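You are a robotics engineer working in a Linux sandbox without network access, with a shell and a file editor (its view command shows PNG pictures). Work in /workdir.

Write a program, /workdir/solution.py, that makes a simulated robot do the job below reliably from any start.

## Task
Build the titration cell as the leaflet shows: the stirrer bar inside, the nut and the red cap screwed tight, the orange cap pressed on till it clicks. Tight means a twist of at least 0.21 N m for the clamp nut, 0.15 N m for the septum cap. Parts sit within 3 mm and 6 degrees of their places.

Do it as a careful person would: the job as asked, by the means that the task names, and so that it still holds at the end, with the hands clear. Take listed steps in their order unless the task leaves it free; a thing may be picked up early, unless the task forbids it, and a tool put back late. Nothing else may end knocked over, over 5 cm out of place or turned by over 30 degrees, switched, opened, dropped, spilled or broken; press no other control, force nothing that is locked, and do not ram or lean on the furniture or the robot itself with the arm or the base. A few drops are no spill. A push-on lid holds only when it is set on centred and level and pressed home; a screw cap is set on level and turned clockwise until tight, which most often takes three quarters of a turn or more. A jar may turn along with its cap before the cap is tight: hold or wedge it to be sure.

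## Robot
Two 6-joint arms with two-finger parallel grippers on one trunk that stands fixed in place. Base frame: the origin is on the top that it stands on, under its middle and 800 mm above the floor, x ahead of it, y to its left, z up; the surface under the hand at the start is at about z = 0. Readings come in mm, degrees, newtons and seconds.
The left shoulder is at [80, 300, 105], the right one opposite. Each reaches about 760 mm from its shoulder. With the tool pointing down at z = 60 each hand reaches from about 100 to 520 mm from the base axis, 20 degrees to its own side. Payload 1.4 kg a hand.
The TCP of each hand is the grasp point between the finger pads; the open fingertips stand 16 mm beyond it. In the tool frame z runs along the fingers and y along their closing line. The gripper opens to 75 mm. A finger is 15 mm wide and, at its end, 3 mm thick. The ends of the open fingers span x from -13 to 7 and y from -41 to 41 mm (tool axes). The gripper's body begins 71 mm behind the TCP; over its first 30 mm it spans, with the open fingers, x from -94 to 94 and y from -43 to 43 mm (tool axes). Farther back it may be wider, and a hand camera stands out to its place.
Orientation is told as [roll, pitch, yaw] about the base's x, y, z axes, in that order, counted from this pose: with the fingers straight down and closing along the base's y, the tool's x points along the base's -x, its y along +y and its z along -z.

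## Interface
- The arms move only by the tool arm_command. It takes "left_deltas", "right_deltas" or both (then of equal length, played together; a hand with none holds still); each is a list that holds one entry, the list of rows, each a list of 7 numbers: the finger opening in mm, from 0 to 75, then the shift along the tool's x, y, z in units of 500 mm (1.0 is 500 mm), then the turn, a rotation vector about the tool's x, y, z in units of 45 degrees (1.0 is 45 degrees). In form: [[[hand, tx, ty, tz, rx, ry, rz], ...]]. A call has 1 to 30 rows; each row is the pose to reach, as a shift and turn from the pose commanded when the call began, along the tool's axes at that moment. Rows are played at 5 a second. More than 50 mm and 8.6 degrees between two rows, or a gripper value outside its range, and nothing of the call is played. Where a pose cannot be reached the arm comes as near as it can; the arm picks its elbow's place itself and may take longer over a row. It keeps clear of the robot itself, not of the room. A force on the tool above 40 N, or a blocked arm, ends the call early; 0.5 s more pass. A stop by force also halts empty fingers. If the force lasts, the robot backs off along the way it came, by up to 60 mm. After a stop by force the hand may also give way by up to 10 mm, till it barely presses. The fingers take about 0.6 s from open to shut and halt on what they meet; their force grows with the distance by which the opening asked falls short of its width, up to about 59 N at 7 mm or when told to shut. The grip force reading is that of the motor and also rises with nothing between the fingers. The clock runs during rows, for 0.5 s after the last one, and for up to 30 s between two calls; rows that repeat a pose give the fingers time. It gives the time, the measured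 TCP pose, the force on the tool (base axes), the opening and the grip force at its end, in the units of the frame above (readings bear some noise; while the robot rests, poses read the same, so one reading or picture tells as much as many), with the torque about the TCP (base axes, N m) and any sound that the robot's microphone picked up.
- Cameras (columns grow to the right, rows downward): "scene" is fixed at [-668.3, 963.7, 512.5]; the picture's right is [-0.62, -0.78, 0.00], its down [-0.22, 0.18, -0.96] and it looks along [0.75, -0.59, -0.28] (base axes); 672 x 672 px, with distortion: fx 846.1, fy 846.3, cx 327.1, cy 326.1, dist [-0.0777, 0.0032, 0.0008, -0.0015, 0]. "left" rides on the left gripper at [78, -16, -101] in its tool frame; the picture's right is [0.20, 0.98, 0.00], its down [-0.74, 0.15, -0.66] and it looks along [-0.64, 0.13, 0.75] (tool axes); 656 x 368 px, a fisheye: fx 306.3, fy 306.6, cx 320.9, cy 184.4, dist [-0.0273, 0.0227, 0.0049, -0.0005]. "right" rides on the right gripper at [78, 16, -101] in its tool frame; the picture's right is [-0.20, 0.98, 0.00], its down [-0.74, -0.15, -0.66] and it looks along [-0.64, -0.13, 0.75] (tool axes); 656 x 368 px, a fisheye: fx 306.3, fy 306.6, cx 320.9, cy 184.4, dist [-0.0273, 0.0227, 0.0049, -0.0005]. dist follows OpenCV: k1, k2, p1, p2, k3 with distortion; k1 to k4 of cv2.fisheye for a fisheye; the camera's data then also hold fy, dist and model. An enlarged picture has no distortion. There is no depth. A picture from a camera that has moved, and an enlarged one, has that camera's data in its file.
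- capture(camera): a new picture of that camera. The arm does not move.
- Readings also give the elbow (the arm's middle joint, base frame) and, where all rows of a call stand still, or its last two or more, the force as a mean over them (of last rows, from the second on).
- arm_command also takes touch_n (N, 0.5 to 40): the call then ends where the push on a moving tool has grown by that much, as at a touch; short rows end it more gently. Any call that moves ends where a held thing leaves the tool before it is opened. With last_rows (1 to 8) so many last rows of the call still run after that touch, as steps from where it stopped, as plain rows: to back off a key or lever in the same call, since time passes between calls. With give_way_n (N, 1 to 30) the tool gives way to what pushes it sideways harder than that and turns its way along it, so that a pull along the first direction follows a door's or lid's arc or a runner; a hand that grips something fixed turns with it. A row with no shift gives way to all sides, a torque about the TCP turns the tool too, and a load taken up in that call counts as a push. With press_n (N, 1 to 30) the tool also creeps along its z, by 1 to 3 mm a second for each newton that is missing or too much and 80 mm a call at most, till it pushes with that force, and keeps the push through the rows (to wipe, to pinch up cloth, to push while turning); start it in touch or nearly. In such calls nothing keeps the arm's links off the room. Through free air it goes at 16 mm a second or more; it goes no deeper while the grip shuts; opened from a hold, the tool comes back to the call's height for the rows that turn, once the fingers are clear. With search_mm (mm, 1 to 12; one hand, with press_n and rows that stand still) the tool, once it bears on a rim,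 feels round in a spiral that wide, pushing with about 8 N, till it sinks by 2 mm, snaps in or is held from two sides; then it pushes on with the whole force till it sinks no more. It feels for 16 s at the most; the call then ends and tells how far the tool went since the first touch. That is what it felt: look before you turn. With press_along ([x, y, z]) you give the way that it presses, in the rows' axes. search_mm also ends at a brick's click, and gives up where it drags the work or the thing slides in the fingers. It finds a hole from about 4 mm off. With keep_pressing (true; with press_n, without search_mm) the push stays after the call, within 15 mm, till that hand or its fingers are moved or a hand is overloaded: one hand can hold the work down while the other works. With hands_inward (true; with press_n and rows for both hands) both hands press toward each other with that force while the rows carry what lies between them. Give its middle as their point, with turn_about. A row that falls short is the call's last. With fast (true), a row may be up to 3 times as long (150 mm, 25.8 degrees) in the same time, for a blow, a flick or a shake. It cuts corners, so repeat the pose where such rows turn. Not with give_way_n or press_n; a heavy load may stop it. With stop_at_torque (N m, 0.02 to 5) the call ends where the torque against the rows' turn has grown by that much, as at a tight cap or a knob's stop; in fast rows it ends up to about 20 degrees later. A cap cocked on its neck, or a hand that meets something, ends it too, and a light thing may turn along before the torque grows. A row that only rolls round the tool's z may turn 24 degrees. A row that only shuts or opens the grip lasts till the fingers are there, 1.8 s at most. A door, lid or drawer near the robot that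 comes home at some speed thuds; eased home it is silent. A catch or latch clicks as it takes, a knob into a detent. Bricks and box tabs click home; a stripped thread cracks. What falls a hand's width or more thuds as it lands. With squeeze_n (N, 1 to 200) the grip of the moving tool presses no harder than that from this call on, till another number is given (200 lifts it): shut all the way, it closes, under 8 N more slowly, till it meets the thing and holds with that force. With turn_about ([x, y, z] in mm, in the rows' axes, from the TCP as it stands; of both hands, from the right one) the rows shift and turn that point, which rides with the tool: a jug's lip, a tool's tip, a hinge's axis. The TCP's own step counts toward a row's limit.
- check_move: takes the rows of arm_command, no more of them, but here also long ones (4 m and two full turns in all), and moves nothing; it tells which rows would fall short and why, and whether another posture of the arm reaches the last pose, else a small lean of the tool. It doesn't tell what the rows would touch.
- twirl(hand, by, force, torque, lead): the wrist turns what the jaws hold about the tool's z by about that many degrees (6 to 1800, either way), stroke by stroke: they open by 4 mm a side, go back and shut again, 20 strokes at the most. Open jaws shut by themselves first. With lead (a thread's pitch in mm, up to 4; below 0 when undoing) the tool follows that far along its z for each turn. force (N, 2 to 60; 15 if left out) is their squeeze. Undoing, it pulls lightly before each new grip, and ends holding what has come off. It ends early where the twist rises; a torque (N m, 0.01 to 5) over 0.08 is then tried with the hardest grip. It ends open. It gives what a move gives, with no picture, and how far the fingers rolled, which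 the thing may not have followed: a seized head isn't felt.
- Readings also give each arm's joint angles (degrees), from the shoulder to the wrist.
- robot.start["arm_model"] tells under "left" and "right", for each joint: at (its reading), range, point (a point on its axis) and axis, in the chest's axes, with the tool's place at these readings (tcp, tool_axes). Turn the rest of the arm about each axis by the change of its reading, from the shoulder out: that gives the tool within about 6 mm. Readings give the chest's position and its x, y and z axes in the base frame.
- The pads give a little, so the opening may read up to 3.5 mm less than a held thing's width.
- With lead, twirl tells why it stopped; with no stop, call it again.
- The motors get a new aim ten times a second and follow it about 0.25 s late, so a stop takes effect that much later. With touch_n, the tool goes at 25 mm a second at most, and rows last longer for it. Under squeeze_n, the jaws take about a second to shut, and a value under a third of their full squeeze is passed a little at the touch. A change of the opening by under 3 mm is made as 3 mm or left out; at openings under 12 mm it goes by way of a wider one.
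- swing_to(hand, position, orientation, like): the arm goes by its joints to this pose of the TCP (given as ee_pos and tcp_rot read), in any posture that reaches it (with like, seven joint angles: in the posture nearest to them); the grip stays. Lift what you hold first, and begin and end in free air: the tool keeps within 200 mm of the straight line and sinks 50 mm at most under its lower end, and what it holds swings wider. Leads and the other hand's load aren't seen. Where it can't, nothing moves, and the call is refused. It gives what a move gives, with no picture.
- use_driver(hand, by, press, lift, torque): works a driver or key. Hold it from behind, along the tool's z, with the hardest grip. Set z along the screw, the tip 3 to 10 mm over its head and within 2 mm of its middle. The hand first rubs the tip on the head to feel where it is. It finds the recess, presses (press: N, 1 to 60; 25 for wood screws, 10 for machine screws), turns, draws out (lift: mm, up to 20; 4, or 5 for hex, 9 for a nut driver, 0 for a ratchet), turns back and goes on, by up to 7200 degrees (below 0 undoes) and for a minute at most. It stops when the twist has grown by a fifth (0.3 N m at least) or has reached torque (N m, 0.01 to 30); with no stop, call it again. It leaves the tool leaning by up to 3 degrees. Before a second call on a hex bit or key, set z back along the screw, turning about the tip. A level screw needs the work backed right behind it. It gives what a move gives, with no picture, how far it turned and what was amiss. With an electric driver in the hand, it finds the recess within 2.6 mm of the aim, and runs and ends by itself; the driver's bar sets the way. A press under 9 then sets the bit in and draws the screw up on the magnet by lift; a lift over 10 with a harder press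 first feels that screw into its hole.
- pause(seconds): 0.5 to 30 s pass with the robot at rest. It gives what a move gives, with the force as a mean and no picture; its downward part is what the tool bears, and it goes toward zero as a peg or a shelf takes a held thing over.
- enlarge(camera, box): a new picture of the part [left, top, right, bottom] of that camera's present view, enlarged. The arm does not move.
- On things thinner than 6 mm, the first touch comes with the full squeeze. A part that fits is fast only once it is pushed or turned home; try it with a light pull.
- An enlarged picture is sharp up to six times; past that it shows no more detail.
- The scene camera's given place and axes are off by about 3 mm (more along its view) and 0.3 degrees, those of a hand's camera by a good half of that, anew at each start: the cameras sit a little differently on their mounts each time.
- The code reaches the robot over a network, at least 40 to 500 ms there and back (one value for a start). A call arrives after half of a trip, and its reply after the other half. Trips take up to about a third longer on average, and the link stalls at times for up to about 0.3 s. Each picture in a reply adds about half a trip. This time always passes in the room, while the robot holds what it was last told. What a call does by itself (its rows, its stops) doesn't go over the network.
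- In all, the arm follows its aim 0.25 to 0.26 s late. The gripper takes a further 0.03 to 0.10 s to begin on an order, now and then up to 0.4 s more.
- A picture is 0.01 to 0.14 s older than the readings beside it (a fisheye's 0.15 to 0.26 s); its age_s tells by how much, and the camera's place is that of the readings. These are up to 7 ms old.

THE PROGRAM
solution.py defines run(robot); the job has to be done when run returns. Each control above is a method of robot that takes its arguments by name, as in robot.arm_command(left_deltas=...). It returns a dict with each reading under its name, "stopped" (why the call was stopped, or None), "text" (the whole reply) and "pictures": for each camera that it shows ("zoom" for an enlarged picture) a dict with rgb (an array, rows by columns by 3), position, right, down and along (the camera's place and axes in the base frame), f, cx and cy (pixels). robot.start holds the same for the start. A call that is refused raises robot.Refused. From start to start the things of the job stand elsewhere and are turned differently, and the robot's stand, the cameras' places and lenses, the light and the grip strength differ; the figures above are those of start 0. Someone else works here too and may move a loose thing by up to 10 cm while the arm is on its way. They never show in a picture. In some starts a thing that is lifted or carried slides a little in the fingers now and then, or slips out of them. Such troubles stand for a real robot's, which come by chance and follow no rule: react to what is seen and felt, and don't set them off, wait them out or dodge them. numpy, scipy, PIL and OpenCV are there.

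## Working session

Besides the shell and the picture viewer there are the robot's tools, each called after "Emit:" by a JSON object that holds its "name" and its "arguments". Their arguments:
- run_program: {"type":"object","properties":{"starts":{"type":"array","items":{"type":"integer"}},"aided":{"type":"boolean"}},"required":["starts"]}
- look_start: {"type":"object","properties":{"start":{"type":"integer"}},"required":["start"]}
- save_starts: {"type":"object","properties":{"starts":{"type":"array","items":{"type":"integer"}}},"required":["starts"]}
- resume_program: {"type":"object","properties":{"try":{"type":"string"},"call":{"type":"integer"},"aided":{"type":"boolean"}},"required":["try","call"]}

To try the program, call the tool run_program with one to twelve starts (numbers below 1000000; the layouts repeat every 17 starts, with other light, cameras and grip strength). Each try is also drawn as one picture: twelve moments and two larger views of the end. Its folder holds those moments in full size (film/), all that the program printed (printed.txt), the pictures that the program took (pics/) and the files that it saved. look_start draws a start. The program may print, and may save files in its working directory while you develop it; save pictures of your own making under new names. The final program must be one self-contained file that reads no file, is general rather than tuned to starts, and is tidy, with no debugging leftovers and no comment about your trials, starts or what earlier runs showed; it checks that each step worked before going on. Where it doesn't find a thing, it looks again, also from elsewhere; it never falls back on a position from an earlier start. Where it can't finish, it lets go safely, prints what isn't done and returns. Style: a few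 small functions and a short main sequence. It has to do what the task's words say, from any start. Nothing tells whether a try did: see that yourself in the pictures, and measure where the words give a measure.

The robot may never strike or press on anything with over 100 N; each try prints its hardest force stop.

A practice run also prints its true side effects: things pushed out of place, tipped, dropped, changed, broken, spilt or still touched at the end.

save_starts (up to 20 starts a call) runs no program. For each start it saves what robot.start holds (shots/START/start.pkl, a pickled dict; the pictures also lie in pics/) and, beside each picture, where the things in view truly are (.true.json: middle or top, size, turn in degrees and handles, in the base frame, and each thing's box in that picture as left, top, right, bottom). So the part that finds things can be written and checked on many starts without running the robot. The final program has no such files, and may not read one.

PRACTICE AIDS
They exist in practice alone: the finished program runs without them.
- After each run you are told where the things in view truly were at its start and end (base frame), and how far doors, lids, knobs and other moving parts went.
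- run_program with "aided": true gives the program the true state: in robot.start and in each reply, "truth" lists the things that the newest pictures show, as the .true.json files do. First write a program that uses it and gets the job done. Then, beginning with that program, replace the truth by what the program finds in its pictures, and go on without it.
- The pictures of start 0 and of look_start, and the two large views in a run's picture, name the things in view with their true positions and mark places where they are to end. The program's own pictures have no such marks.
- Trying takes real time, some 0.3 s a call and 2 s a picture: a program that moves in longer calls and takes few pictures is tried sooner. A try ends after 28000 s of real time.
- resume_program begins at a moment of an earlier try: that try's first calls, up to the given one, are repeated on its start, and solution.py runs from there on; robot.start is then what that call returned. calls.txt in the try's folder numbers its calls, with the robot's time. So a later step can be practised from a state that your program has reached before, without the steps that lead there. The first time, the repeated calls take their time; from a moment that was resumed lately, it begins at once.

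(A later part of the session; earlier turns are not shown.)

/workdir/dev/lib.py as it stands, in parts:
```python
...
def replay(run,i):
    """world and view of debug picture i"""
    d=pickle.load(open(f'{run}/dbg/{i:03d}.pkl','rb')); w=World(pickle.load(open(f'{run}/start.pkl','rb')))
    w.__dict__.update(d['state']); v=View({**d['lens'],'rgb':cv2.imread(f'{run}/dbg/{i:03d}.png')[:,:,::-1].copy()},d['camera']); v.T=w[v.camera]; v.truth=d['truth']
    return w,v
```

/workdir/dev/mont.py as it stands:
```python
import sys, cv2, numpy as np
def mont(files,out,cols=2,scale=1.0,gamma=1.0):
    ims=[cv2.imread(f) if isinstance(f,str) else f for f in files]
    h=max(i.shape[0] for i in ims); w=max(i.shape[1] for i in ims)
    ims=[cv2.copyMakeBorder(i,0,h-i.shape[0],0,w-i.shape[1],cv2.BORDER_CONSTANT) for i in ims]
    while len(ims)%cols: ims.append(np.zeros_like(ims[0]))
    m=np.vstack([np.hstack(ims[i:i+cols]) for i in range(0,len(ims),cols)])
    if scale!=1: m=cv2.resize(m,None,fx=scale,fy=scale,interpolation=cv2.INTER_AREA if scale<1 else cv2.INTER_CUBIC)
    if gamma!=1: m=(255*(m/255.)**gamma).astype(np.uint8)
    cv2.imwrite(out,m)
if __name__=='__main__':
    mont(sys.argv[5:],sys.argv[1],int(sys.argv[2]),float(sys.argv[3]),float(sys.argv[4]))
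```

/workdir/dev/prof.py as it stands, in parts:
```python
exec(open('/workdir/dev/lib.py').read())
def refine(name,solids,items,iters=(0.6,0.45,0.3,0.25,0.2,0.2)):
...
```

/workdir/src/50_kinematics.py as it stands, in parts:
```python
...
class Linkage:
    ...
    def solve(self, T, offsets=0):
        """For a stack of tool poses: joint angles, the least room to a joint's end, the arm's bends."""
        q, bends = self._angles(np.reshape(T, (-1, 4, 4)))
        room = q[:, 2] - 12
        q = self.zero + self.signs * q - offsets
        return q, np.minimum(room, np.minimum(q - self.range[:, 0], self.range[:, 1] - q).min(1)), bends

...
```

```bash
cd /workdir; grep -v -E '^  p[0-9]|turn -' runs/015_start1/log.txt | sed 's/  */ /g; s/\[ /[/g' | cut -c1-190
```

```text
left [-0.9 0.5 0.9 1.1 2. -0.8 0.7 0. 0. -0.2 0.4 1.2 -1.6 0. 0.1 0.2 0. -0. -0. ]
right [0.3 0. -0.2 -1.4 -2. -2.3 -0.3 0.2 0.2 0.1 -2.6 -1.2 -0.9 0. -0. 0. 0. -0. -0. ]
== lid
left None held [7.1 -10.9 56.2] [-0.7 -0. -0.7] 14.8
 over c65 off seat [-0. 0.5 24.2] tilt 0.2 lag [-0.1 -0.4 0.7 -0.1 -0.1 0. ] F [-0.7, 0.4, -2.0] [0.02, -0.08, -0.01] q4 75 g 14.8
 down c67 off seat [-0.4 0.2 19. ] tilt 0.6 lag [-0. -0.5 -7.9 -0. -0.6 -0.4] F [3.6, 1.5, 4.7] [-0.01, 0.23, -0.11] q4 74 g 14.8
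 eased c68 off seat [-0.5 0.3 19.2] tilt 0.7 lag [0.1 -0.5 -2.2 -0.1 -0.6 -0.4] F [1.3, 1.3, -0.1] [-0.01, 0.11, -0.1] q4 74 g 14.8
 seen c70 off seat [0. 0.5 19.2] tilt 0.6 lag [0.1 -0.5 -2.2 -0.1 -0.6 -0.4] F [1.3, 1.3, -0.1] [-0.01, 0.11, -0.1] q4 74 g 14.8
 end c74 off seat [0. 0.5 19.2] tilt 0.6 lag [1.1 0.6 -4.8 0.7 0.2 -0.1] F [-1.3, 1.4, -1.5] [0.0, -0.06, -0.04] q4 82 g 27.7
truth {'name': 'cell lid', 'centre': [167.0, -13.0, 129.0], 'size': [98.0, 130.0, 47.0], 'yaw': 118.0, 'tilt': 0, 'foot_top_z': [105.0, 152.0]}
== clamp nut
left None held [11.2 0. 18.6] [-0.7 -0. -0.7] 26.2
 over c125 off seat [-0.5 0.7 11.5] tilt 0.2 lag [0.3 -0.7 -0.4 0.1 -0.1 0.1] F [-0.4, 0.8, -1.3] [-0.05, 0.01, 0.01] q4 68 g 26.2
 down c133 off seat [-1.1 0.8 -14.4] tilt 0.3 lag [0.7 -0.6 -6.4 0. -0.3 0. ] F [0.9, -1.3, 3.2] [0.19, 0.05, -0.01] q4 62 g 26.2
 eased c134 off seat [-1.3 0.8 -14.3] tilt 0.3 lag [0.9 -0.6 -3.3 0. -0.3 0. ] F [0.4, 0.2, 0.3] [0.05, 0.01, 0.05] q4 62 g 26.2
 seen c136 off seat [-4.3 5.7 -17. ] tilt 1.7 lag [0.9 -0.6 -3.3 0. -0.3 0. ] F [0.4, 0.2, 0.3] [0.05, 0.01, 0.05] q4 62 g 26.2
range 0 0
 regrip c146 off seat [-4.2 5.8 -17.1] tilt 1.7 lag [-0.9 0.2 0.2 -0. 0.1 -0.1] F [0.1, 0.0, 1.2] [0.02, 0.0, -0.01] q4 62 g 40.3
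 regrip c152 off seat [-4.3 5.9 -17.1] tilt 1.5 lag [0. 0. 0. 0. 0. 0.] F [0.9, 0.0, -0.4] [0.0, 0.02, 0.02] q4 62 g 40.3
 regrip c162 off seat [-4.2 5.8 -17.1] tilt 1.5 lag [-0.3 0.2 0.9 0.1 0.1 -0.1] F [1.2, -1.2, 0.3] [0.02, 0.01, 0.03] q4 62 g 40.3
 regrip c172 off seat [-4.2 5.7 -17.1] tilt 1.6 lag [0.2 0.8 0.7 0.2 0. 0.2] F [0.7, 1.3, 0.8] [0.01, 0.01, -0.03] q4 62 g 40.3
 regrip c177 off seat [-4.6 6.2 -17.1] tilt 1.4 lag [0. 0. 0. 0. 0. 0.] F [-0.3, -0.4, -0.5] [0.01, 0.0, 0.01] q4 62 g 40.3
 regrip c187 off seat [-4.4 6. -17.1] tilt 1.5 lag [-0.3 0.4 -0.6 0.2 0.1 -0.1] F [0.5, -0.1, 0.1] [-0.04, 0.06, -0.02] q4 62 g 40.3
 regrip c196 off seat [-4.5 6.1 -17.1] tilt 1.5 lag [0. 0. 0. 0. 0. 0.] F [0.1, -0.8, 0.1] [0.02, -0.05, 0.02] q4 62 g 40.3
 regrip c202 off seat [-4.4 6. -17.1] tilt 1.5 lag [0. 0. 0. 0. 0. 0.] F [1.4, -0.6, 0.1] [0.03, 0.02, -0.01] q4 62 g 40.3
 regrip c209 off seat [-4.4 5.9 -17.1] tilt 1.5 lag [0. 0. 0. 0. 0. 0.] F [0.3, -1.0, -0.3] [-0.03, 0.02, -0.01] q4 62 g 40.3
 regrip c219 off seat [-4.4 5.9 -17.1] tilt 1.5 lag [0.5 -0.3 1.3 -0.2 0. 0.1] F [-0.7, 0.1, -0.2] [0.0, 0.03, 0.02] q4 62 g 40.3
 regrip c229 off seat [-4.6 6.2 -17.1] tilt 1.5 lag [-0.3 0.3 -0.9 0.1 0.1 0.2] F [0.3, -1.0, 0.6] [-0.01, 0.03, 0.01] q4 62 g 40.3
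 regrip c238 off seat [-4.1 5.6 -17.1] tilt 1.8 lag [0. 0. 0. 0. 0. 0.] F [1.4, -1.5, 1.6] [-0.03, -0.01, 0.01] q4 62 g 40.3
 regrip c248 off seat [-4.2 5.7 -17.1] tilt 1.5 lag [-0. -1. 2.1 -0.3 -0.2 -0.2] F [-1.2, 1.0, -2.7] [0.0, 0.01, 0.01] q4 62 g 40.3
 regrip c258 off seat [-4.2 5.7 -17.1] tilt 1.6 lag [0.4 -1.3 -0.2 -0.3 -0.1 0.3] F [-1.3, 2.1, -1.0] [0.01, -0.02, 0.0] q4 63 g 40.3
 end c263 off seat [-4.6 5.1 -16.7] tilt 2.8 lag [0.4 -3.3 0.4 -0.3 0.1 0.3] F [-0.2, 0.5, -1.1] [0.0, 0.01, 0.03] q4 71 g 40.3
truth {'name': 'clamp nut', 'centre': [123.0, -36.0, 142.0], 'size': [28.0, 28.0, 17.0], 'yaw': 115.0, 'tilt': 0, 'foot_top_z': [134.0, 151.0]}
== septum
right None held [5.3 -0. 23.2] [-0.4 0. -0.9] 13.3
 over c313 off seat [-0.3 0.4 8.2] tilt 0.1 lag [0.4 -0.3 0.7 -0. -0.1 -0. ] F [-0.1, 0.2, 0.9] [0.0, -0.01, 0.03] q4 70 g 13.3
 down c321 off seat [0.5 1.3 -14.9] tilt 0.6 lag [-0.3 -1. -6. -0.5 0.3 0. ] F [0.8, 0.7, 4.0] [0.01, 0.0, 0.03] q4 63 g 13.3
 eased c322 off seat [0.7 1.1 -14.9] tilt 0.5 lag [-0.5 -0.8 -2.2 -0.4 0.3 0. ] F [-0.6, -1.2, 0.8] [0.05, 0.02, -0.01] q4 63 g 13.3
 seen c324 off seat [0.3 0.7 -15. ] tilt 0.5 lag [-0.5 -0.8 -2.2 -0.4 0.3 0. ] F [-0.6, -1.2, 0.8] [0.05, 0.02, -0.01] q4 63 g 13.3
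 pressed 5 c326 off seat [-0.2 -0.1 -18.6] tilt 0.4 lag [-0.2 -0.3 1.2 0.4 -0.1 -0.1] F [0.9, -0.7, 0.7] [-0.03, -0.01, 0.0] q4 64 g 13.3
 pressed 10 c328 off seat [-0.7 0.5 -18.6] tilt 0.3 lag [0.3 -0.8 1.3 0.3 -0. -0.2] F [-0.3, 0.7, -0.2] [0.01, 0.04, 0.0] q4 64 g 13.3
 pressed 20 c330 off seat [-0.6 0.3 -19. ] tilt 0.3 lag [0.1 -0.6 1.7 0.2 -0.2 -0.4] F [0.7, -0.1, 0.7] [0.01, -0.03, 0.02] q4 64 g 13.3
 end c334 off seat [-0.1 -0.7 -19.2] tilt 1.7 lag [-1.1 0.2 0.8 -0. -0.1 -0.3] F [-1.5, -1.5, -1.0] [0.0, 0.0, 0.0] q4 72 g 27.4
truth {'name': 'septum', 'centre': [209.0, 8.0, 154.0], 'size': [15.0, 15.0, 16.0], 'yaw': -19.0, 'tilt': 0, 'foot_top_z': [146.0, 162.0]}
== red cap
left None held [6.3 0. 22.8] [-0.5 -0. -0.9] 23.6
 over c382 off seat [0.1 0.1 21.5] tilt 0.1 lag [-0.1 -0.1 0.4 -0.1 -0.1 0.1] F [0.4, 0.5, 0.0] [0.02, -0.03, 0.01] q4 70 g 23.6
 down c387 off seat [-0.4 -0.4 -5.1] tilt 0.3 lag [0.2 0.5 -5.2 0.3 0. 0.2] F [0.1, -0.6, 3.6] [0.07, 0.02, 0.01] q4 64 g 23.6
 eased c388 off seat [-0.3 -0.3 -5.1] tilt 0.3 lag [0.1 0.4 -2.7 0.3 0. 0.2] F [-0.1, -1.1, 1.5] [0.01, -0.01, 0.02] q4 64 g 23.6
 seen c390 off seat [-0.2 -0.9 -4.8] tilt 0.2 lag [0.1 0.4 -2.7 0.3 0. 0.2] F [-0.1, -1.1, 1.5] [0.01, -0.01, 0.02] q4 64 g 23.6
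range 40 0
 regrip c402 off seat [-0.7 1.8 -9.9] tilt 2.3 lag [0. 0. 0. 0. 0. 0.] F [0.4, -0.7, 0.6] [0.03, -0.03, 0.01] q4 64 g 36.5
MISHAP the fingers missed the red cap
truth {'name': 'septum cap', 'centre': [210.0, 7.0, 159.0], 'size': [25.0, 25.0, 21.0], 'yaw': -98.0, 'tilt': 0, 'foot_top_z': [149.0, 170.0]}
== red cap
right None held [5.2 -0. 25.3] [-0.4 -0. -0.9] 23.9
 over c456 off seat [0.3 -0.3 22.5] tilt 0.2 lag [-0.1 0.2 -0.4 -0. 0.1 0. ] F [0.3, 0.3, 0.6] [0.0, 0.0, 0.0] q4 75 g 23.9
 down c465 off seat [-0. 0. -14.1] tilt 0.7 lag [0.1 -0.2 -5.8 -0.6 0.3 0.1] F [0.7, 0.8, 3.9] [-0.24, 0.02, -0.01] q4 65 g 23.9
 eased c466 off seat [-0.3 0.1 -14. ] tilt 0.7 lag [0.4 -0.3 -3.4 -0.6 0.3 0. ] F [-1.1, 0.2, 1.1] [-0.14, 0.02, -0.02] q4 65 g 23.9
 seen c468 off seat [-0.2 -0.3 -14. ] tilt 0.6 lag [0.4 -0.3 -3.4 -0.6 0.3 0. ] F [-1.1, 0.2, 1.1] [-0.14, 0.02, -0.02] q4 65 g 23.9
range 70 0
 regrip c482 off seat [-0.5 -1.5 -12.9] tilt 1.7 lag [0. 0. 0. 0. 0. 0.] F [1.3, 2.0, 2.1] [-0.02, 0.01, -0.04] q4 65 g 36.9
 regrip c498 off seat [-0.1 -1.8 -13.3] tilt 1.5 lag [0.1 0.4 -0.2 0.1 -0. -0. ] F [-0.1, -0.2, -1.1] [0.0, 0.02, 0.0] q4 65 g 36.9
 regrip c514 off seat [-0.2 -1.8 -13.6] tilt 1.5 lag [0.5 0.3 1.1 0.2 -0.2 0.1] F [0.4, 0.7, 0.3] [0.01, -0.03, 0.0] q4 65 g 37.2
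 regrip c530 off seat [-0.7 -2.3 -13.2] tilt 1.6 lag [0.3 0.1 1. -0.1 -0. -0. ] F [1.3, 1.5, 0.5] [0.0, 0.03, -0.02] q4 65 g 36.9
 regrip c545 off seat [-0.4 -2.1 -14.2] tilt 1.7 lag [0. 0. 0. 0. 0. 0.] F [0.6, 1.1, 1.5] [-0.02, 0.01, 0.03] q4 65 g 36.9
 regrip c557 off seat [-0.5 -2.1 -14.4] tilt 1.6 lag [0. 0. 0. 0. 0. 0.] F [-0.2, -0.5, -2.3] [0.02, -0.02, 0.02] q4 65 g 37.2
 regrip c572 off seat [-0.4 -1.9 -14.8] tilt 1.6 lag [0. 0. 0. 0. 0. 0.] F [1.0, 1.3, 0.4] [0.01, 0.0, 0.0] q4 65 g 36.5
 regrip c586 off seat [-0.4 -2.1 -15.3] tilt 1.7 lag [0. 0. 0. 0. 0. 0.] F [1.0, 1.1, 0.8] [-0.02, 0.0, 0.0] q4 65 g 37.2
 regrip c600 off seat [-0.3 -2.3 -15.4] tilt 1.7 lag [0. 0. 0. 0. 0. 0.] F [-0.2, 0.4, -0.8] [0.01, -0.04, -0.01] q4 65 g 36.9
 regrip c614 off seat [-0.2 -1.5 -16.3] tilt 1.5 lag [0. 0. 0. 0. 0. 0.] F [1.2, 1.5, 0.6] [-0.07, 0.02, -0.02] q4 65 g 36.5
 relaxed c619 off seat [-0.6 -1.2 -15.3] tilt 2.0 lag [-0.2 -0.5 -1.9 -0.3 -0.2 -0.1] F [0.6, 0.9, 1.7] [-0.1, 0.17, 0.04] q4 64 g 24.3
 end c623 off seat [-2. -1.5 -16.4] tilt 1.8 lag [1.2 0.6 -2. -1.2 0.1 -0.2] F [-0.2, -2.0, -2.0] [0.02, 0.02, 0.02] q4 71 g 37.2
truth {'name': 'septum cap', 'centre': [209.0, 6.0, 155.0], 'size': [25.0, 25.0, 21.0], 'yaw': -105.0, 'tilt': 0, 'foot_top_z': [145.0, 166.0]}
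== yellow stopper
right None held [16.4 0.1 32.4] [-0.6 0. -0.8] 16.7
 over c681 off seat [0.4 0.6 16.2] tilt 0.1 lag [-0.3 -0.5 0.6 -0. 0.2 -0.3] F [0.7, 0.2, 0.8] [-0.01, 0.01, 0.02] q4 74 g 16.7
 down c691 off seat [0.4 2.6 -20.2] tilt 1.1 lag [-0.3 -2.1 -4.5 -1.1 0.5 -0.5] F [-0.8, 1.6, 2.1] [-0.04, -0.05, -0.04] q4 64 g 16.7
 eased c692 off seat [0.3 2.6 -20. ] tilt 1.1 lag [-0.2 -2.1 -2.2 -1.1 0.5 -0.5] F [0.5, 1.4, -0.5] [-0.02, 0.01, 0.01] q4 64 g 16.7
 seen c694 off seat [0.3 2.6 -20. ] tilt 1.1 lag [-0.2 -2.1 -2.2 -1.1 0.5 -0.5] F [0.5, 1.4, -0.5] [-0.02, 0.01, 0.01] q4 64 g 16.7
 pressed 5 c696 off seat [0.5 2.5 -19.9] tilt 1.2 lag [-0.4 -1.9 -2.2 -1.1 0.4 -0.5] F [0.6, 2.0, 0.8] [-0.01, 0.03, -0.02] q4 64 g 16.7
 pressed 10 c698 off seat [-1. 2.9 -20. ] tilt 1.0 lag [0.9 -2.4 -2.1 -1. 0.1 -0.4] F [1.3, 0.8, 1.6] [-0.02, 0.0, 0.01] q4 64 g 16.7
 pressed 20 c700 off seat [-0.5 2.7 -20. ] tilt 1.0 lag [0.4 -2.2 -2.1 -1. 0.1 -0.4] F [-0.5, 0.6, 0.5] [0.01, 0.01, 0.03] q4 65 g 16.7
 end c704 off seat [-0.4 2.5 -20.6] tilt 1.8 lag [1.6 2.1 -1.1 -0.7 0. -0.6] F [-1.0, -1.3, -1.8] [0.05, 0.0, -0.02] q4 73 g 29.6
truth {'name': 'yellow stopper', 'centre': [154.0, 4.0, 140.0], 'size': [18.0, 18.0, 32.0], 'yaw': 2.0, 'tilt': 0, 'foot_top_z': [124.0, 156.0]}
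== blue electrode
right None held [55.9 -0.3 93.2] [-0.5 0. -0.8] 16.0
 over c759 off seat [-0.3 1.8 81.2] tilt 0.4 lag [0.2 -1. -2. -0.4 -0. 0.2] F [-0.9, 0.3, -0.3] [0.04, 0.0, 0.02] q4 73 g 16.0
 down c764 off seat [-1. 0.4 14.3] tilt 1.0 lag [1.5 1.3 -8.4 -0.8 0.3 0.3] F [-0.9, 0.2, 3.1] [-0.15, 0.03, 0.0] q4 57 g 16.0
 eased c765 off seat [-1.2 0.6 14.4] tilt 1.0 lag [1.7 1.1 -4.4 -0.8 0.3 0.3] F [-1.0, -1.4, -1.8] [-0.06, -0.01, -0.01] q4 57 g 16.0
 seen c767 off seat [-2.2 0.2 14. ] tilt 0.1 lag [1.7 1.1 -4.4 -0.8 0.3 0.3] F [-1.0, -1.4, -1.8] [-0.06, -0.01, -0.01] q4 57 g 16.0
 pressed 5 c769 off seat [-2.4 -0.8 8.9] tilt 1.0 lag [0.9 0.4 0.4 0.1 -0.3 0.3] F [-0.3, 0.7, -0.2] [-0.03, 0.02, -0.01] q4 57 g 16.0
 pressed 10 c771 off seat [-2.7 -0.3 9. ] tilt 0.7 lag [1.4 0.2 0.4 -0.1 -0.2 0.1] F [-0.3, -0.8, -2.2] [0.0, -0.01, -0.01] q4 57 g 16.0
 pressed 20 c773 off seat [-3.1 -1.3 7. ] tilt 1.1 lag [1.6 0.5 2.4 0.3 -0.3 0.2] F [-0.5, 0.0, -2.2] [0.0, -0.01, 0.02] q4 57 g 16.0
 end c777 off seat [-3.1 -1.3 7. ] tilt 1.1 lag [1.1 0.2 -3.3 -1.3 0.4 -0. ] F [0.4, -1.0, -1.5] [0.03, 0.01, 0.06] q4 64 g 28.9
truth {'name': 'blue indicator electrode', 'centre': [174.0, -35.0, 121.0], 'size': [17.0, 17.0, 118.0], 'yaw': -18.0, 'tilt': 0, 'foot_top_z': [62.0, 180.0]}
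== green electrode
right None held [52.6 -0.5 88.6] [-0.6 0. -0.8] 24.3
 over c820 off seat [0.2 -0. 74.8] tilt 0.3 lag [0. 0. 0. 0. 0. 0.] F [-0.2, 1.3, 0.4] [-0.02, -0.01, -0.02] q4 71 g 24.3
 down c825 off seat [0.8 3.7 6.1] tilt 1.0 lag [-0.2 -2.4 -4.4 -0.7 0.2 -0.3] F [0.2, 1.6, 0.2] [-0.03, 0.0, -0.02] q4 54 g 24.3
 eased c826 off seat [0.5 3.7 6.2] tilt 1.0 lag [0. -2.4 -2.2 -0.7 0.2 -0.4] F [-0.2, 1.2, -0.9] [0.0, 0.03, 0.01] q4 54 g 24.3
 seen c828 off seat [-1. -0.5 5.6] tilt 1.9 lag [0. -2.4 -2.2 -0.7 0.2 -0.4] F [-0.2, 1.2, -0.9] [0.0, 0.03, 0.01] q4 54 g 24.3
 pressed 5 c830 off seat [-1.4 -1.3 1.6] tilt 2.6 lag [-0.2 -2.8 1.6 0.1 -0.1 -0.1] F [0.2, 0.2, -3.1] [0.05, -0.05, -0.03] q4 54 g 24.3
 pressed 10 c832 off seat [-1.8 -1.7 1.2] tilt 2.9 lag [-0.1 -2.9 2. 0.3 -0.2 -0.5] F [0.4, 0.9, -0.8] [-0.02, -0.02, 0.02] q4 55 g 24.3
 pressed 20 c834 off seat [-1.5 -2.4 0.1] tilt 2.7 lag [-0.3 -1.8 3.3 0.1 -0.2 -0.5] F [-0.5, -0.3, -1.9] [0.01, -0.06, 0.03] q4 54 g 24.3
 end c838 off seat [-1.5 -2.4 0.1] tilt 2.7 lag [-0.7 -1. -2.6 -1.1 0.4 -0.6] F [0.1, -1.0, -0.4] [0.02, -0.02, -0.03] q4 62 g 38.4
truth {'name': 'green generator electrode', 'centre': [181.0, -7.0, 121.0], 'size': [26.0, 26.0, 98.0], 'yaw': -127.0, 'tilt': 0, 'foot_top_z': [72.0, 170.0]}
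== drying tube
right None held [27.7 0.1 51.2] [-0.6 -0. -0.8] 17.9
 over c885 off seat [-0.9 -1.1 14.7] tilt 0.3 lag [0.6 0.7 1.1 0.2 -0.1 0. ] F [0.6, 0.2, -1.7] [-0.02, 0.0, -0.01] q4 71 g 17.9
 down c892 off seat [0.3 2.7 -9.8] tilt 0.9 lag [-0.2 -2.2 -5. -0.8 0.5 0.1] F [0.5, 1.4, 3.1] [-0.06, 0.0, -0.03] q4 64 g 17.9
 eased c893 off seat [0.9 2.4 -9.8] tilt 0.9 lag [-0.8 -1.9 -1.4 -0.8 0.5 0.1] F [-0.3, -0.6, -2.0] [0.02, -0.04, -0.01] q4 64 g 17.9
 seen c895 off seat [0.4 2. -10.5] tilt 0.2 lag [-0.8 -1.9 -1.4 -0.8 0.5 0.1] F [-0.3, -0.6, -2.0] [0.02, -0.04, -0.01] q4 64 g 17.9
 pressed 5 c897 off seat [-1.2 2.1 -10.3] tilt 0.1 lag [0.6 -2.1 -1.6 -0.7 0.4 0. ] F [1.0, 0.3, 2.3] [0.02, 0.01, -0.02] q4 64 g 17.9
 pressed 10 c899 off seat [-0.8 0.9 -10.3] tilt 0.3 lag [0.1 -1. -1.6 -0.6 0.2 0.3] F [-0.6, -1.0, -0.5] [0.05, 0.01, 0.01] q4 65 g 17.9
 pressed 20 c901 off seat [-1.2 1.1 -10. ] tilt 0.4 lag [0.3 -1.3 -1.8 -0.5 0.1 0. ] F [0.4, -1.2, 0.2] [0.02, 0.0, 0.01] q4 65 g 17.9
 ! 903 ['heard: thud']
 end c905 off seat [-1.2 1.1 -10. ] tilt 0.4 lag [-1. 0. -1.1 -0.8 0.3 0.1] F [-0.3, -0.8, -2.5] [0.02, 0.01, -0.02] q4 72 g 30.8
truth {'name': 'drying tube', 'centre': [70.0, 145.0, 10.0], 'size': [19.0, 19.0, 63.0], 'yaw': -20.0, 'tilt': 90, 'foot_top_z': [-3.0, 23.0]}
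== orange cap
left None held [6.8 -0. 19.6] [-0.6 -0. -0.8] 23.9
 over c950 off seat [-0.1 0. 14.8] tilt 0.3 lag [-0. 0.1 0.1 0.4 0. -0.1] F [0.7, -0.9, 0.8] [0.04, 0.0, 0.01] q4 70 g 23.9
 down c972 off seat [0.8 -2.7 -51.7] tilt 1.6 lag [-1.4 3.5 -8.3 1.5 0.6 -0.2] F [0.8, -0.2, 3.6] [0.1, 0.03, -0.01] q4 52 g 23.9
 eased c973 off seat [0.7 -2.3 -51.6] tilt 1.5 lag [-1.3 3.1 -3.4 1.5 0.5 -0.1] F [-1.0, 0.2, -1.4] [-0.05, -0.04, 0.06] q4 52 g 23.9
 seen c975 off seat [-3.9 -1.4 -52.5] tilt 3.9 lag [-1.3 3.1 -3.4 1.5 0.5 -0.1] F [-1.0, 0.2, -1.4] [-0.05, -0.04, 0.06] q4 52 g 23.9
 pressed 5 c977 off seat [-3. -0.9 -52.5] tilt 3.8 lag [-2.2 2.7 -3.4 1.2 0.5 -0.2] F [-1.1, -0.2, -0.2] [-0.02, 0.01, 0.01] q4 53 g 23.9
 pressed 10 c979 off seat [-3.2 -0.9 -52.6] tilt 3.8 lag [-2. 2.8 -3.3 1.1 0.5 -0.2] F [0.1, -0.7, 0.9] [0.02, 0.04, 0.02] q4 53 g 23.9
 pressed 15 c981 off seat [-2.9 -1. -52.4] tilt 3.9 lag [-2.3 2.9 -3.5 1.2 0.6 -0.2] F [0.3, -1.4, 1.5] [0.04, -0.03, 0.06] q4 53 g 23.9
 pressed 20 c983 off seat [-3.3 -0.9 -52.7] tilt 4.1 lag [-1.9 2.9 -3.2 1.1 0.9 -0.1] F [-0.4, -0.4, 0.5] [0.02, -0.03, 0.0] q4 53 g 23.9
 pressed 26 c985 off seat [-3. -0.5 -53. ] tilt 4.2 lag [-2.2 2.6 -2.9 1.1 1. -0.2] F [-0.9, -0.4, -0.2] [0.0, -0.03, -0.02] q4 53 g 23.9
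 pressed 32 c987 off seat [-3.7 -0.3 -53.2] tilt 4.0 lag [-1.7 2.6 -2.8 0.9 0.9 -0.2] F [-0.2, 0.6, -0.8] [-0.02, -0.04, -0.01] q4 53 g 23.9
 end c991 off seat [-3.7 -0.3 -53.2] tilt 4.0 lag [-0.7 0.7 -0.9 0.7 0.7 -0.3] F [-0.8, 1.0, -1.3] [-0.01, -0.06, -0.02] q4 61 g 36.9
truth {'name': 'drying tube cap', 'centre': [401.0, -100.0, 13.0], 'size': [25.0, 25.0, 16.0], 'yaw': 13.0, 'tilt': 90, 'foot_top_z': [0.0, 26.0]}
```

```bash
cd /workdir; cat > dev/sh.py <<'EOF'
import sys,re
# sh.py run from_regex to_regex [exclude_regex] : compact log
L=open(sys.argv[1]+'/log.txt').read().split('\n'); on=False; ex=sys.argv[4] if len(sys.argv)>4 else r'^  p\d'
for l in L:
    if on and re.search(sys.argv[3],l): break
    if re.search(sys.argv[2],l): on=True
    if on and not re.search(ex,l):
        l=re.sub(r' +',' ',l).replace('[ ','[').replace(' ]',']').replace('off seat ','').replace(', ',' ').replace('-0. ','0 ').replace('0. ','0 ').replace('. ',' ').replace('0.','.')
        if l.startswith('truth {'): l=re.sub(r"'size.*?\]|'|name|centre|foot_top_z|:",'',l)
        print(l[:int(sys.argv[5]) if len(sys.argv)>5 else 170])
EOF
python3 dev/sh.py runs/015_start6 '== lid' '== septum' '^  p\d|regrip' | awk '/turn/{printf "%s:%s(z%s) ",$2,$4,$8; next}{print}'; echo; python3 dev/sh.py runs/015_start6 '== red' '== yellow' '^  p\d|regrip' | awk '/turn/{printf "%s:%s(z%s) ",$2,$4,$8; next}{print}'; echo;  python3 dev/sh.py runs/015_start1 '== red' '== yellow' '^  p\d|regrip' | awk '/turn/{printf "%s:%s ",$2,$4; next}' | tail -c 400
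```

```text
== lid
left None held [-11.4 -1.9 56.5] [-.5 0 -.9] 15.0
 ! 38 ['stopped in row 9 (left hand): the held thing left the tool; the commanded pose is now the measured one']
MISHAP the lid slipped out of the fingers
truth { cell lid  [336.0 106.0 24.0]  yaw 154.0 tilt 0  [.0 47.0]}
== lid
right None held [43.1 -1.2 29.5] [-.5 0 -.9] 15.0
 over c92 [-.1 -.2 25.] tilt .1 lag [-.1 .2 .1 .1 0 .] F [.2 .4 -2.0] [.03 .05 .01] q4 70 g 15.0
 down c96 [.9 1.3 -.2] tilt .8 lag [-.9 -.8 -7.5 -.7 .4 .1] F [.8 1.1 5.1] [-.29 .23 -.03] q4 63 g 15.0
 eased c97 [.8 1.3 -.1] tilt .8 lag [-.9 -.8 -3.3 -.7 .4 .2] F [-.9 -.9 .7] [-.08 .1 .0] q4 63 g 15.0
 seen c99 [.7 .2 .2] tilt .5 lag [-.9 -.8 -3.3 -.7 .4 .2] F [-.9 -.9 .7] [-.08 .1 .0] q4 63 g 15.0
 end c103 [.3 .3 -.1] tilt .1 lag [-2.2 -1.3 -3.7 -1.2 1 .2] F [-1.4 -.9 -1.8] [.02 -.05 -.02] q4 70 g 27.9
truth { cell lid  [355.0 -93.0 129.0]  yaw -166.0 tilt 0  [105.0 152.0]}
== clamp nut
left None held [9.4 0 19.6] [-.6 0 -.8] 26.5
 over c155 [.2 -.2 1.8] tilt .1 lag [0 0 0 0 0 .] F [-1.2 1.9 -1.9] [-.03 .0 .02] q4 51 g 26.4
 down c157 [0 -.6 7.4] tilt 1.0 lag [.2 .1 -1.4 1 .2 -.1] F [1.5 .0 3.9] [.09 .25 .02] q4 48 g 26.4
 eased c158 [-.2 -.7 7.3] tilt .7 lag [.3 .3 -2.8 .7 -.1 .] F [-4.2 6.1 -3.8] [-.2 -.16 .02] q4 49 g 26.4
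 seen c160 [-.1 -.2 7.6] tilt .3 lag [.3 .3 -2.8 .7 -.1 .] F [-4.2 6.1 -3.8] [-.2 -.16 .02] q4 49 g 26.4
range 30 55
-11.3:.04(z7.9]) -23.2:.08(z8.]) -34.6:.07(z7.4])  ! 166 ["left hand out of reach approached as far as the arm can: row 1 (row 1: the arm can't take that pose from this posture; short by 5.0 mm and .0 degrees)"]
-45.8:.06(z7.3]) -58.1:.09(z7.]) -69.8:.05(z7.]) -81.9:.03(z7.]) -94.0:.03(z7.]) -105.8:.06(z7.]) -118.1:.06(z7.])  ! 182 ["left hand out of reach approached as far as the arm can: row 4 (row 4: the arm can't take that pose from this posture; short by 2.0 mm and 4.0 degrees)"]
-125.5:.07(z5.8]) -136.6:.12(z6.]) -148.2:.08(z6.]) -16.5:.06(z5.9]) -172.5:.09(z5.9]) -184.4:.02(z6.]) -196.3:.03(z6.2]) -208.4:.06(z6.2])  ! 198 ["left hand out of reach approached as far as the arm can: row 4 (row 4: the arm can't take that pose from this posture; short by 2.0 mm and 4.0 degrees)"]
-215.7:.08(z5.7]) -226.8:.05(z6.3]) -238.8:.05(z6.2]) -25.8:.07(z6.1]) -262.7:.06(z6.2]) -274.7:.07(z6.2]) -286.4:.04(z6.3]) -298.6:.03(z6.4])  ! 215 ["left hand out of reach approached as far as the arm can: row 4 (row 4: the arm can't take that pose from this posture; short by 3.0 mm and 4.0 degrees)"]
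-305.9:.10(z6.5]) -317.4:.04(z5.4]) -329.3:.01(z5.2]) -341.1:.07(z5.1]) -352.9:.04(z5.1]) -365.2:.03(z5.1]) -377.2:.06(z5.3]) -388.9:.02(z5.3])  ! 233 ["left hand out of reach approached as far as the arm can: row 4 (row 4: the arm can't take that pose from this posture; short by 2.0 mm and 4.0 degrees)"]
-397.0:.10(z4.9]) -408.4:.03(z5.9]) -42.5:.06(z5.8]) -432.4:.05(z5.9]) -444.2:.08(z5.8]) -456.4:.07(z5.8]) -468.7:.05(z5.8]) -48.4:.03(z6.1])  ! 251 ["left hand out of reach approached as far as the arm can: row 4 (row 4: the arm can't take that pose from this posture; short by 2.0 mm and 5.0 degrees)"]
-487.3:.08(z6.1]) -498.5:.07(z5.2]) -51.3:.07(z5.1]) -522.0:.05(z5.]) -533.9:.03(z5.]) -546.0:.06(z5.]) -557.9:.04(z5.2]) -57.2:.08(z5.5])  ! 269 ["left hand out of reach approached as far as the arm can: row 4 (row 4: the arm can't take that pose from this posture; short by 2.0 mm and 4.0 degrees)"]
-577.9:.08(z5.4])  ! 271 ["left hand out of reach approached as far as the arm can: row 1 (row 1: the arm can't take that pose from this posture; short by 3.0 mm and .0 degrees)"]
-588.8:.06(z5.]) -60.6:.06(z4.5]) -612.8:.08(z4.3]) -624.3:.07(z4.2]) -636.5:.08(z4.5]) -648.5:.08(z4.6]) -66.1:.10(z4.9])  ! 287 ["left hand out of reach approached as far as the arm can: row 4 (row 4: the arm can't take that pose from this posture; short by 3.0 mm and 4.0 degrees)"]
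-667.7:.09(z4.]) -679.1:.06(z4.7]) -691.6:.06(z4.2]) -703.6:.03(z4.3]) -715.0:.05(z4.3]) -727.2:.05(z4.2]) -739.2:.06(z4.5]) -751.0:.09(z4.8])  ! 303 ["left hand out of reach approached as far as the arm can: row 4 (row 4: the arm can't take that pose from this posture; short by 2.0 mm and 5.0 degrees)"]
-758.0:.09(z3.5]) -769.4:.07(z4.]) -781.1:.08(z3.6]) -793.3:.03(z3.5]) -805.2:.07(z3.6]) -817.2:.05(z3.3]) -828.9:.08(z3.7]) -841.2:.08(z3.9])  ! 321 ["left hand out of reach approached as far as the arm can: row 4 (row 4: the arm can't take that pose from this posture; short by 3.0 mm and 4.0 degrees)"]
-848.4:.06(z4.]) -86.1:.06(z3.3]) -871.7:.11(z3.]) -884.0:.10(z3.1]) -895.7:.07(z3.1]) -907.8:.09(z3.1]) -919.7:.11(z3.1]) -931.8:.09(z3.5])  ! 339 ["left hand out of reach approached as far as the arm can: row 4 (row 4: the arm can't take that pose from this posture; short by 2.0 mm and 5.0 degrees)"]
-938.8:.04(z3.]) -949.9:.07(z4.1]) -961.5:.07(z4.]) -973.7:.08(z3.9]) -985.5:.07(z4.]) -997.5:.10(z4.1]) -1009.3:.08(z4.1]) -1021.7:.10(z4.6])  ! 357 ["left hand out of reach approached as far as the arm can: row 4 (row 4: the arm can't take that pose from this posture; short by 2.0 mm and 5.0 degrees)"]
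-1028.6:.04(z3.1])  ! 360 ['left hand out of reach approached as far as the arm can: row 20 (row 20: joint 4 at its end (1 is at the shoulder); short by 4.0 mm and 1.0 degrees)']
-104.5:.09(z3.]) -1052.1:.07(z2.5]) -1064.1:.04(z2.4]) -1076.1:.07(z2.5]) -1087.8:.06(z2.5]) -110.3:.10(z2.8]) -1111.9:.09(z3.1])  ! 375 ["left hand out of reach approached as far as the arm can: row 4 (row 4: the arm can't take that pose from this posture; short by 3.0 mm and 4.0 degrees)"]
-1119.6:.07(z2.6]) -113.7:.06(z2.7]) -1142.5:.04(z2.5]) -1154.9:.07(z2.2]) -1166.7:.05(z2.1]) -1178.6:.09(z2.5]) -119.6:.06(z2.7]) -1202.6:.06(z2.9])  ! 393 ["left hand out of reach approached as far as the arm can: row 4 (row 4: the arm can't take that pose from this posture; short by 2.0 mm and 4.0 degrees)"]
-121.5:.09(z-2.2])  ! 405 ["left hand out of reach approached as far as the arm can: row 6 (row 6: the arm can't take that pose from this posture; short by 5.0 mm and .0 degrees)"]
 end c407 [2.2 .2 2.8] tilt .7 lag [0 0 0 0 0 .] F [-1.3 1.3 -.4] [-.06 -.05 .0] q4 81 g 4.0
truth { clamp nut  [368.0 -142.0 138.0]  yaw 63.0 tilt 0  [129.0 146.0]}

== red cap
left None held [7.4 0 24.4] [-.5 0 -.9] 24.0
 ! 496 ['heard: thud' 'stopped in row 8 (left hand): the held thing left the tool; the commanded pose is now the measured one']
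MISHAP the red cap slipped out of the fingers
truth { septum cap  [444.0 155.0 11.0]  yaw 34.0 tilt 0  [.0 21.0]}
== red cap
left None held [8.4 0 22.6] [-.5 0 -.9] 23.6
 over c549 [-.6 .6 19.5] tilt .4 lag [.5 -.5 1.8 -.3 -.3 .] F [-.6 .4 -.8] [-.01 -.02 .01] q4 68 g 23.6
 down c551 [-.4 0 6.3] tilt .6 lag [.4 .1 -8.7 .4 .4 .] F [.1 -1.0 4.5] [.16 .09 .01] q4 63 g 23.6
 eased c552 [.1 .2 6.4] tilt .2 lag [-.2 0 -1.3 .1 .1 .] F [-1.7 2.2 -2.9] [.06 -.03 -.01] q4 63 g 23.6
 seen c554 [.1 .1 6.6] tilt .6 lag [-.2 0 -1.3 .1 .1 .] F [-1.7 2.2 -2.9] [.06 -.03 -.01] q4 63 g 23.6
range 50 50
-11.2:.03(z6.9]) -23.4:.09(z7.1]) -35.2:.06(z7.3]) -47.6:.07(z7.5]) -59.5:.08(z7.8]) -71.0:.06(z5.9]) -82.7:.09(z5.9]) -94.8:.03(z6.2]) -106.8:.05(z6.3]) -119.0:.06(z6.2]) -13.9:.04(z6.4]) -143.0:.04(z6.4]) -154.9:.05(z6.8]) -166.8:-.02(z6.9]) -178.3:.04(z6.1]) -19.4:.06(z6.1]) -202.4:.05(z5.7]) -214.2:.03(z5.8]) -226.6:.05(z5.9]) -238.3:.05(z6.5]) -25.5:.05(z6.6]) -262.4:.05(z6.6]) -274.5:.06(z6.8]) -286.0:.04(z5.4]) -297.7:.03(z5.4]) -31.0:.07(z5.4]) -321.8:.04(z5.5]) -333.9:.04(z5.8]) -346.0:.05(z6.]) -358.1:.03(z6.]) -37.3:.05(z6.4]) -382.3:.07(z7.]) -394.1:.03(z4.3]) -405.9:.04(z4.1]) -417.3:.02(z4.]) -429.4:.01(z4.]) -441.8:.04(z4.]) -453.6:.03(z4.6]) -465.8:.06(z4.6]) -478.0:.05(z4.9]) -489.7:.06(z5.3]) -50.7:.03(z3.5]) -512.6:.09(z3.4]) -524.9:.07(z3.4]) -536.8:.08(z3.3]) -548.6:.03(z3.9]) -56.8:.02(z4.]) -572.6:.05(z4.]) -584.7:.05(z4.1]) -597.0:.06(z4.3]) -608.3:.04(z2.7]) -62.3:-.00(z2.5]) -632.2:.09(z2.6]) -644.4:.02(z2.7]) -656.4:.06(z2.8]) -668.3:.05(z3.3]) -68.3:.03(z3.4]) -692.3:.05(z3.5]) -704.3:.04(z3.5]) -715.4:.06(z2.4]) -727.3:.09(z2.5]) -738.2:.21(z2.6]) -741.2:.21(z2.5]) -743.2:.35(z2.3])  relaxed c687 [1.3 1.2 2.1] tilt 1.8 lag [.3 -1.6 -3.7 .1 0 -.6] F [1.1 -1.3 1.4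] [-.04 .05 .04] q4 63 g 23.6
 end c691 [2.2 .5 2.5] tilt .9 lag [.6 -1.9 -8.4 .9 .7 -.3] F [-1.1 2.1 -2.2] [-.03 .01 -.01] q4 72 g 36.7
truth { septum cap  [344.0 -48.0 155.0]  yaw -16.0 tilt 0  [145.0 166.0]}

.2:.01 -332.5:.07 -344.5:.06 -356.4:.05 -367.9:-.01 -379.8:.04 -391.7:.09 -404.1:.03 -416.0:.08 -427.7:.04 -438.6:.06 -45.5:.03 -462.4:.05 -474.7:.06 -486.5:.08 -498.7:.04 -51.5:.05 -522.6:.05 -534.6:.08 -546.6:.05 -558.8:.05 -57.2:.05 -581.7:.03 -593.6:.05 -605.9:.03 -617.7:.07 -629.6:.04 -641.4:.04 -652.9:.02 -664.8:.02 -676.9:.08 -688.9:.05 -70.8:.02 -712.7:.05 -724.8:.05 -735.6:.24 -737.5:.36 
```

```bash
cd /workdir; python3 dev/sh.py runs/015_start12 '== lid' '== clamp' '^  p\d+ . stand' | head -40
```

```text
== lid
 p5 l lid .76 [3.9 -2.7 .2 .1 1.1 -.4] chi 14 est-true [0 0 -.8] 0
 p6 l lid .75 [-.1 0 0 .1 .1 -.1] chi 2 est-true [.3 -.1 -.7] 0
 p7 l lid .72 [.1 -.2 .2 0 0 .1] chi 1 est-true [.3 -.1 -.7] 0
 p8 l lid .71 [-.2 .1 0 0 -.1 .5] chi 1 est-true [.4 -.7 .5] 2
left None held [45.1 1.2 23.8] [-.6 0 -.8] 15.0
 p9 l lid .73 [-.1 -.1 -.1 -.1 0 .1] chi 0 est-true [1.5 4.1 1.1] 1
 p10 r lid .26 [-.6 -5.3 -.6 .8 0 -.3] chi 72 est-true [1.5 3.9 1.] 1
 p11 l lid .73 [0 0 0 0 0 .] chi 0 est-true [.7 3 .5] 1
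 p12 r lid .21 [-.3 -4.8 -.1 .8 0 -.2] chi 90 est-true [.7 3 .5] 1
 p13 l lid .73 [0 0 0 0 0 .] chi 0 est-true [.7 3 1.] 1
 p14 r lid .18 [-.1 -4.6 -.4 .7 0 -.2] chi 103 est-true [.7 3 1.] 1
 over c62 [-.6 -.1 23.8] tilt .2 lag [.3 .1 .9 0 -.1 -.1] F [-.8 .7 -2.6] [-.04 .02 -.04] q4 76 g 15.0
 down c64 [.4 -1.6 21.4] tilt 1.2 lag [0 .8 -1.4 1 .8 -.1] F [1.6 -1.6 2.5] [.25 -.11 .02] q4 73 g 15.0
 eased c65 [-.3 .1 23.1] tilt .4 lag [.3 -.4 -3.7 .3 .3 -.2] F [-1.6 2.3 -3.2] [-.05 .01 .02] q4 75 g 15.0
 p15 l lid .73 [0 .2 .1 .2 -.1 .2] chi 2 est-true [.6 3.6 .9] 1
 p16 r lid .20 [-.4 -4.6 0 .8 0 -.2] chi 94 est-true [.6 3.7 1.] 1
 seen c67 [-.5 .3 23.1] tilt .3 lag [.3 -.4 -3.7 .3 .3 -.2] F [-1.6 2.3 -3.2] [-.05 .01 .02] q4 75 g 15.0
 p17 l lid .10 [5.6 .2 -.5 -1.1 2.9 -.6] chi 31 est-true [159.6 183.7 137.] 168
 p18 r lid .13 [-2.4 .8 .5 -.3 .1 1.2] chi 7 est-true [159.6 183.7 137.] 168
 end c71 [-.5 .3 23.1] tilt .3 lag [-.6 0 -8.1 1.4 1.2 -.2] F [-.7 1.2 -1.4] [-.01 -.06 .02] q4 83 g 28.0
truth { cell lid  [131.0 -15.0 15.0]  yaw -27.0 tilt 168  [-22.0 52.0]}
```

```bash
cd /workdir; python3 dev/sh.py runs/015_start12 'p1 ' 'down' 'lid|zzz' | head -40; python3 dev/sh.py runs/015_start1 '== lid' '== clamp' 'zzz' | grep '^ p' | tail -22; cat > /tmp/q.py <<'EOF'
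exec(open('/workdir/dev/lib.py').read())
for i in (26,27,28,29):
    w,v=replay('runs/015_start6',i); q,room,b=w.links['left'].solve(w.read['left']); print(i,q,room,w.links['left'].range.T)
EOF
python3 /tmp/q.py | head -8; sed -n '166,168p' runs/015_start6/calls.txt | cut -c1-300
```

```text
 p1 l stand .66 [-1.6 8 -6.8 1.3 2.1 1.3] chi 2 est-true [0 0 -.5] 0
 p2 l stand .50 [9.8 1.7 2.8 -.9 -.4 -.1] chi 17 est-true [.1 0 -.5] 0
left [1 .1 -.4 -1.5 -.6 -1.6 -.1 -.1 0 .3 -3.7 3.1 -.1 -.1 0 0 0 0 .]
 p3 r stand .61 [-2 7.7 3.5 2.4 1.1 -1.9] chi 2 est-true [.6 -.4 -.5] 0
 p4 r stand .66 [-4.8 -1.3 -3.9 -1 .9 .] chi 4 est-true [.6 -.4 -.5] 0
right [0 .9 -.3 .6 .7 -2.8 -.3 .1 .1 -.1 -.5 0 .4 0 0 0 0 0 .]
left None held [45.1 1.2 23.8] [-.6 0 -.8] 15.0
 p9 l stand .56 [2.5 -2.9 2 -.1 -.2 -.4] chi 14 est-true [.6 0 -.6] 0
 p10 r stand .63 [.6 0 .3 .1 .3 -.1] chi 3 est-true [.5 -.1 -.5] 0
 p11 l stand .53 [-.1 .3 .7 .1 0 -.1] chi 2 est-true [.5 -.2 -.5] 0
 p12 r stand .64 [-.2 -.3 .2 0 0 .] chi 1 est-true [.6 -.2 -.5] 0
 p13 l stand .49 [-.3 .2 .4 0 .1 -.1] chi 2 est-true [.5 -.2 -.5] 0
 p14 r stand .65 [0 .1 -.2 0 0 .] chi 1 est-true [.6 -.2 -.5] 0
 over c62 [-.6 -.1 23.8] tilt .2 lag [.3 .1 .9 0 -.1 -.1] F [-.8 .7 -2.6] [-.04 .02 -.04] q4 76 g 15.0
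 p7 l lid .82 [-.3 0 -.2 0 0 .] chi 2 est-true [.2 1 -.8] 0
 p8 l lid .82 [-.3 .1 0 0 0 -.6] chi 0 est-true [.7 -.3 1.2] 3
 p9 l stand .39 [-3.6 -4.3 -1.7 -.5 1.3 .6] chi 29 est-true [0 -1.2 -.5] 0
 p9 l lid .76 [.1 0 0 0 -.1 .1] chi 1 est-true [1.4 -.8 -.8] 2
 p10 r stand .72 [.3 -.2 -1.3 -.2 0 .1] chi 2 est-true [.1 -1.3 -.5] 0
 p10 r lid .25 [-1.2 -2.6 2.1 .7 -.5 .1] chi 76 est-true [1.6 -.8 -.9] 2
 p11 l stand .46 [.6 .5 -.3 0 0 .1] chi 7 est-true [.1 -1.3 -.5] 0
 p11 l lid .77 [.1 0 0 0 0 .] chi 0 est-true [1.7 -.5 -.5] 1
 p12 r stand .72 [.2 -.1 0 0 0 -.] chi 2 est-true [.1 -1.2 -.5] 0
 p12 r lid .20 [-1.3 -2.9 1.7 .7 -.4 .1] chi 95 est-true [1.7 -.5 -.6] 1
 p13 l stand .47 [-.8 -.4 -.3 0 .1 .] chi 5 est-true [.1 -1.2 -.5] 0
 p13 l lid .79 [0 0 0 0 0 .] chi 0 est-true [.9 -1.9 -1.3] 1
 p14 r stand .73 [.1 -.2 .1 0 0 -.] chi 1 est-true [.1 -1.3 -.5] 0
 p14 r lid .18 [-.9 -2.4 2 .7 -.4 .2] chi 103 est-true [.9 -1.9 -1.3] 1
 p15 l stand .50 [-.9 -.4 0 0 0 -.1] chi 8 est-true [.1 -1.3 -.5] 0
 p15 l lid .79 [0 0 0 0 0 .] chi 0 est-true [1.1 -1.5 -.8] 1
 p16 r stand .73 [0 -.1 0 0 0 .] chi 0 est-true [.1 -1.2 -.5] 0
 p16 r lid .22 [-.8 -2.2 1.9 .7 -.4 .3] chi 84 est-true [1.1 -1.4 -.8] 1
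 p17 l stand .09 [.4 0 -.1 0 0 .] chi 1 est-true [.1 -1.2 -.5] 0
 p17 l lid .18 [.4 1.1 -4.2 0 .2 .9] chi 17 est-true [1.1 -2.4 19.2] 0
 p18 r stand .32 [.2 0 -.2 0 0 -.] chi 2 est-true [.1 -1.2 -.5] 0
 p18 r lid .16 [-.2 -.7 2 -.2 .9 .5] chi 4 est-true [1.1 -2.4 19.2] 0
26 [[ 68.58  12.15 122.21   7.17  83.63  -6.58]] [52.79] [[-148.  -88.    2.  -88.    2. -118.]
 [ 173.  118.  175.   88.  178.  118.]]
27 [[ 68.32   8.96 117.93  16.    83.31  -6.67]] [57.07] [[-148.  -88.    2.  -88.    2. -118.]
 [ 173.  118.  175.   88.  178.  118.]]
28 [[52.53 36.09 52.3  53.77 81.64 -9.35]] [26.57] [[-148.  -88.    2.  -88.    2. -118.]
 [ 173.  118.  175.   88.  178.  118.]]
29 [[52.53 36.09 52.3  53.77 81.64 -9.35]] [26.57] [[-148.  -88.    2.  -88.    2. -118.]
 [ 173.  118.  175.   88.  178.  118.]]
166 310.4 s arm_command
167 314.8 s arm_command
168 314.8 s enlarge
```

```bash
cd /workdir; python3 dev/mont.py /tmp/a.png 3 0.8 0.8 runs/015_start12/dbg/013.jpg runs/015_start12/dbg/014.jpg runs/015_start12/dbg/002.jpg runs/015_start1/dbg/013.jpg runs/015_start1/dbg/014.jpg runs/015_start1/dbg/002.jpg
```

```text
(no output)
```

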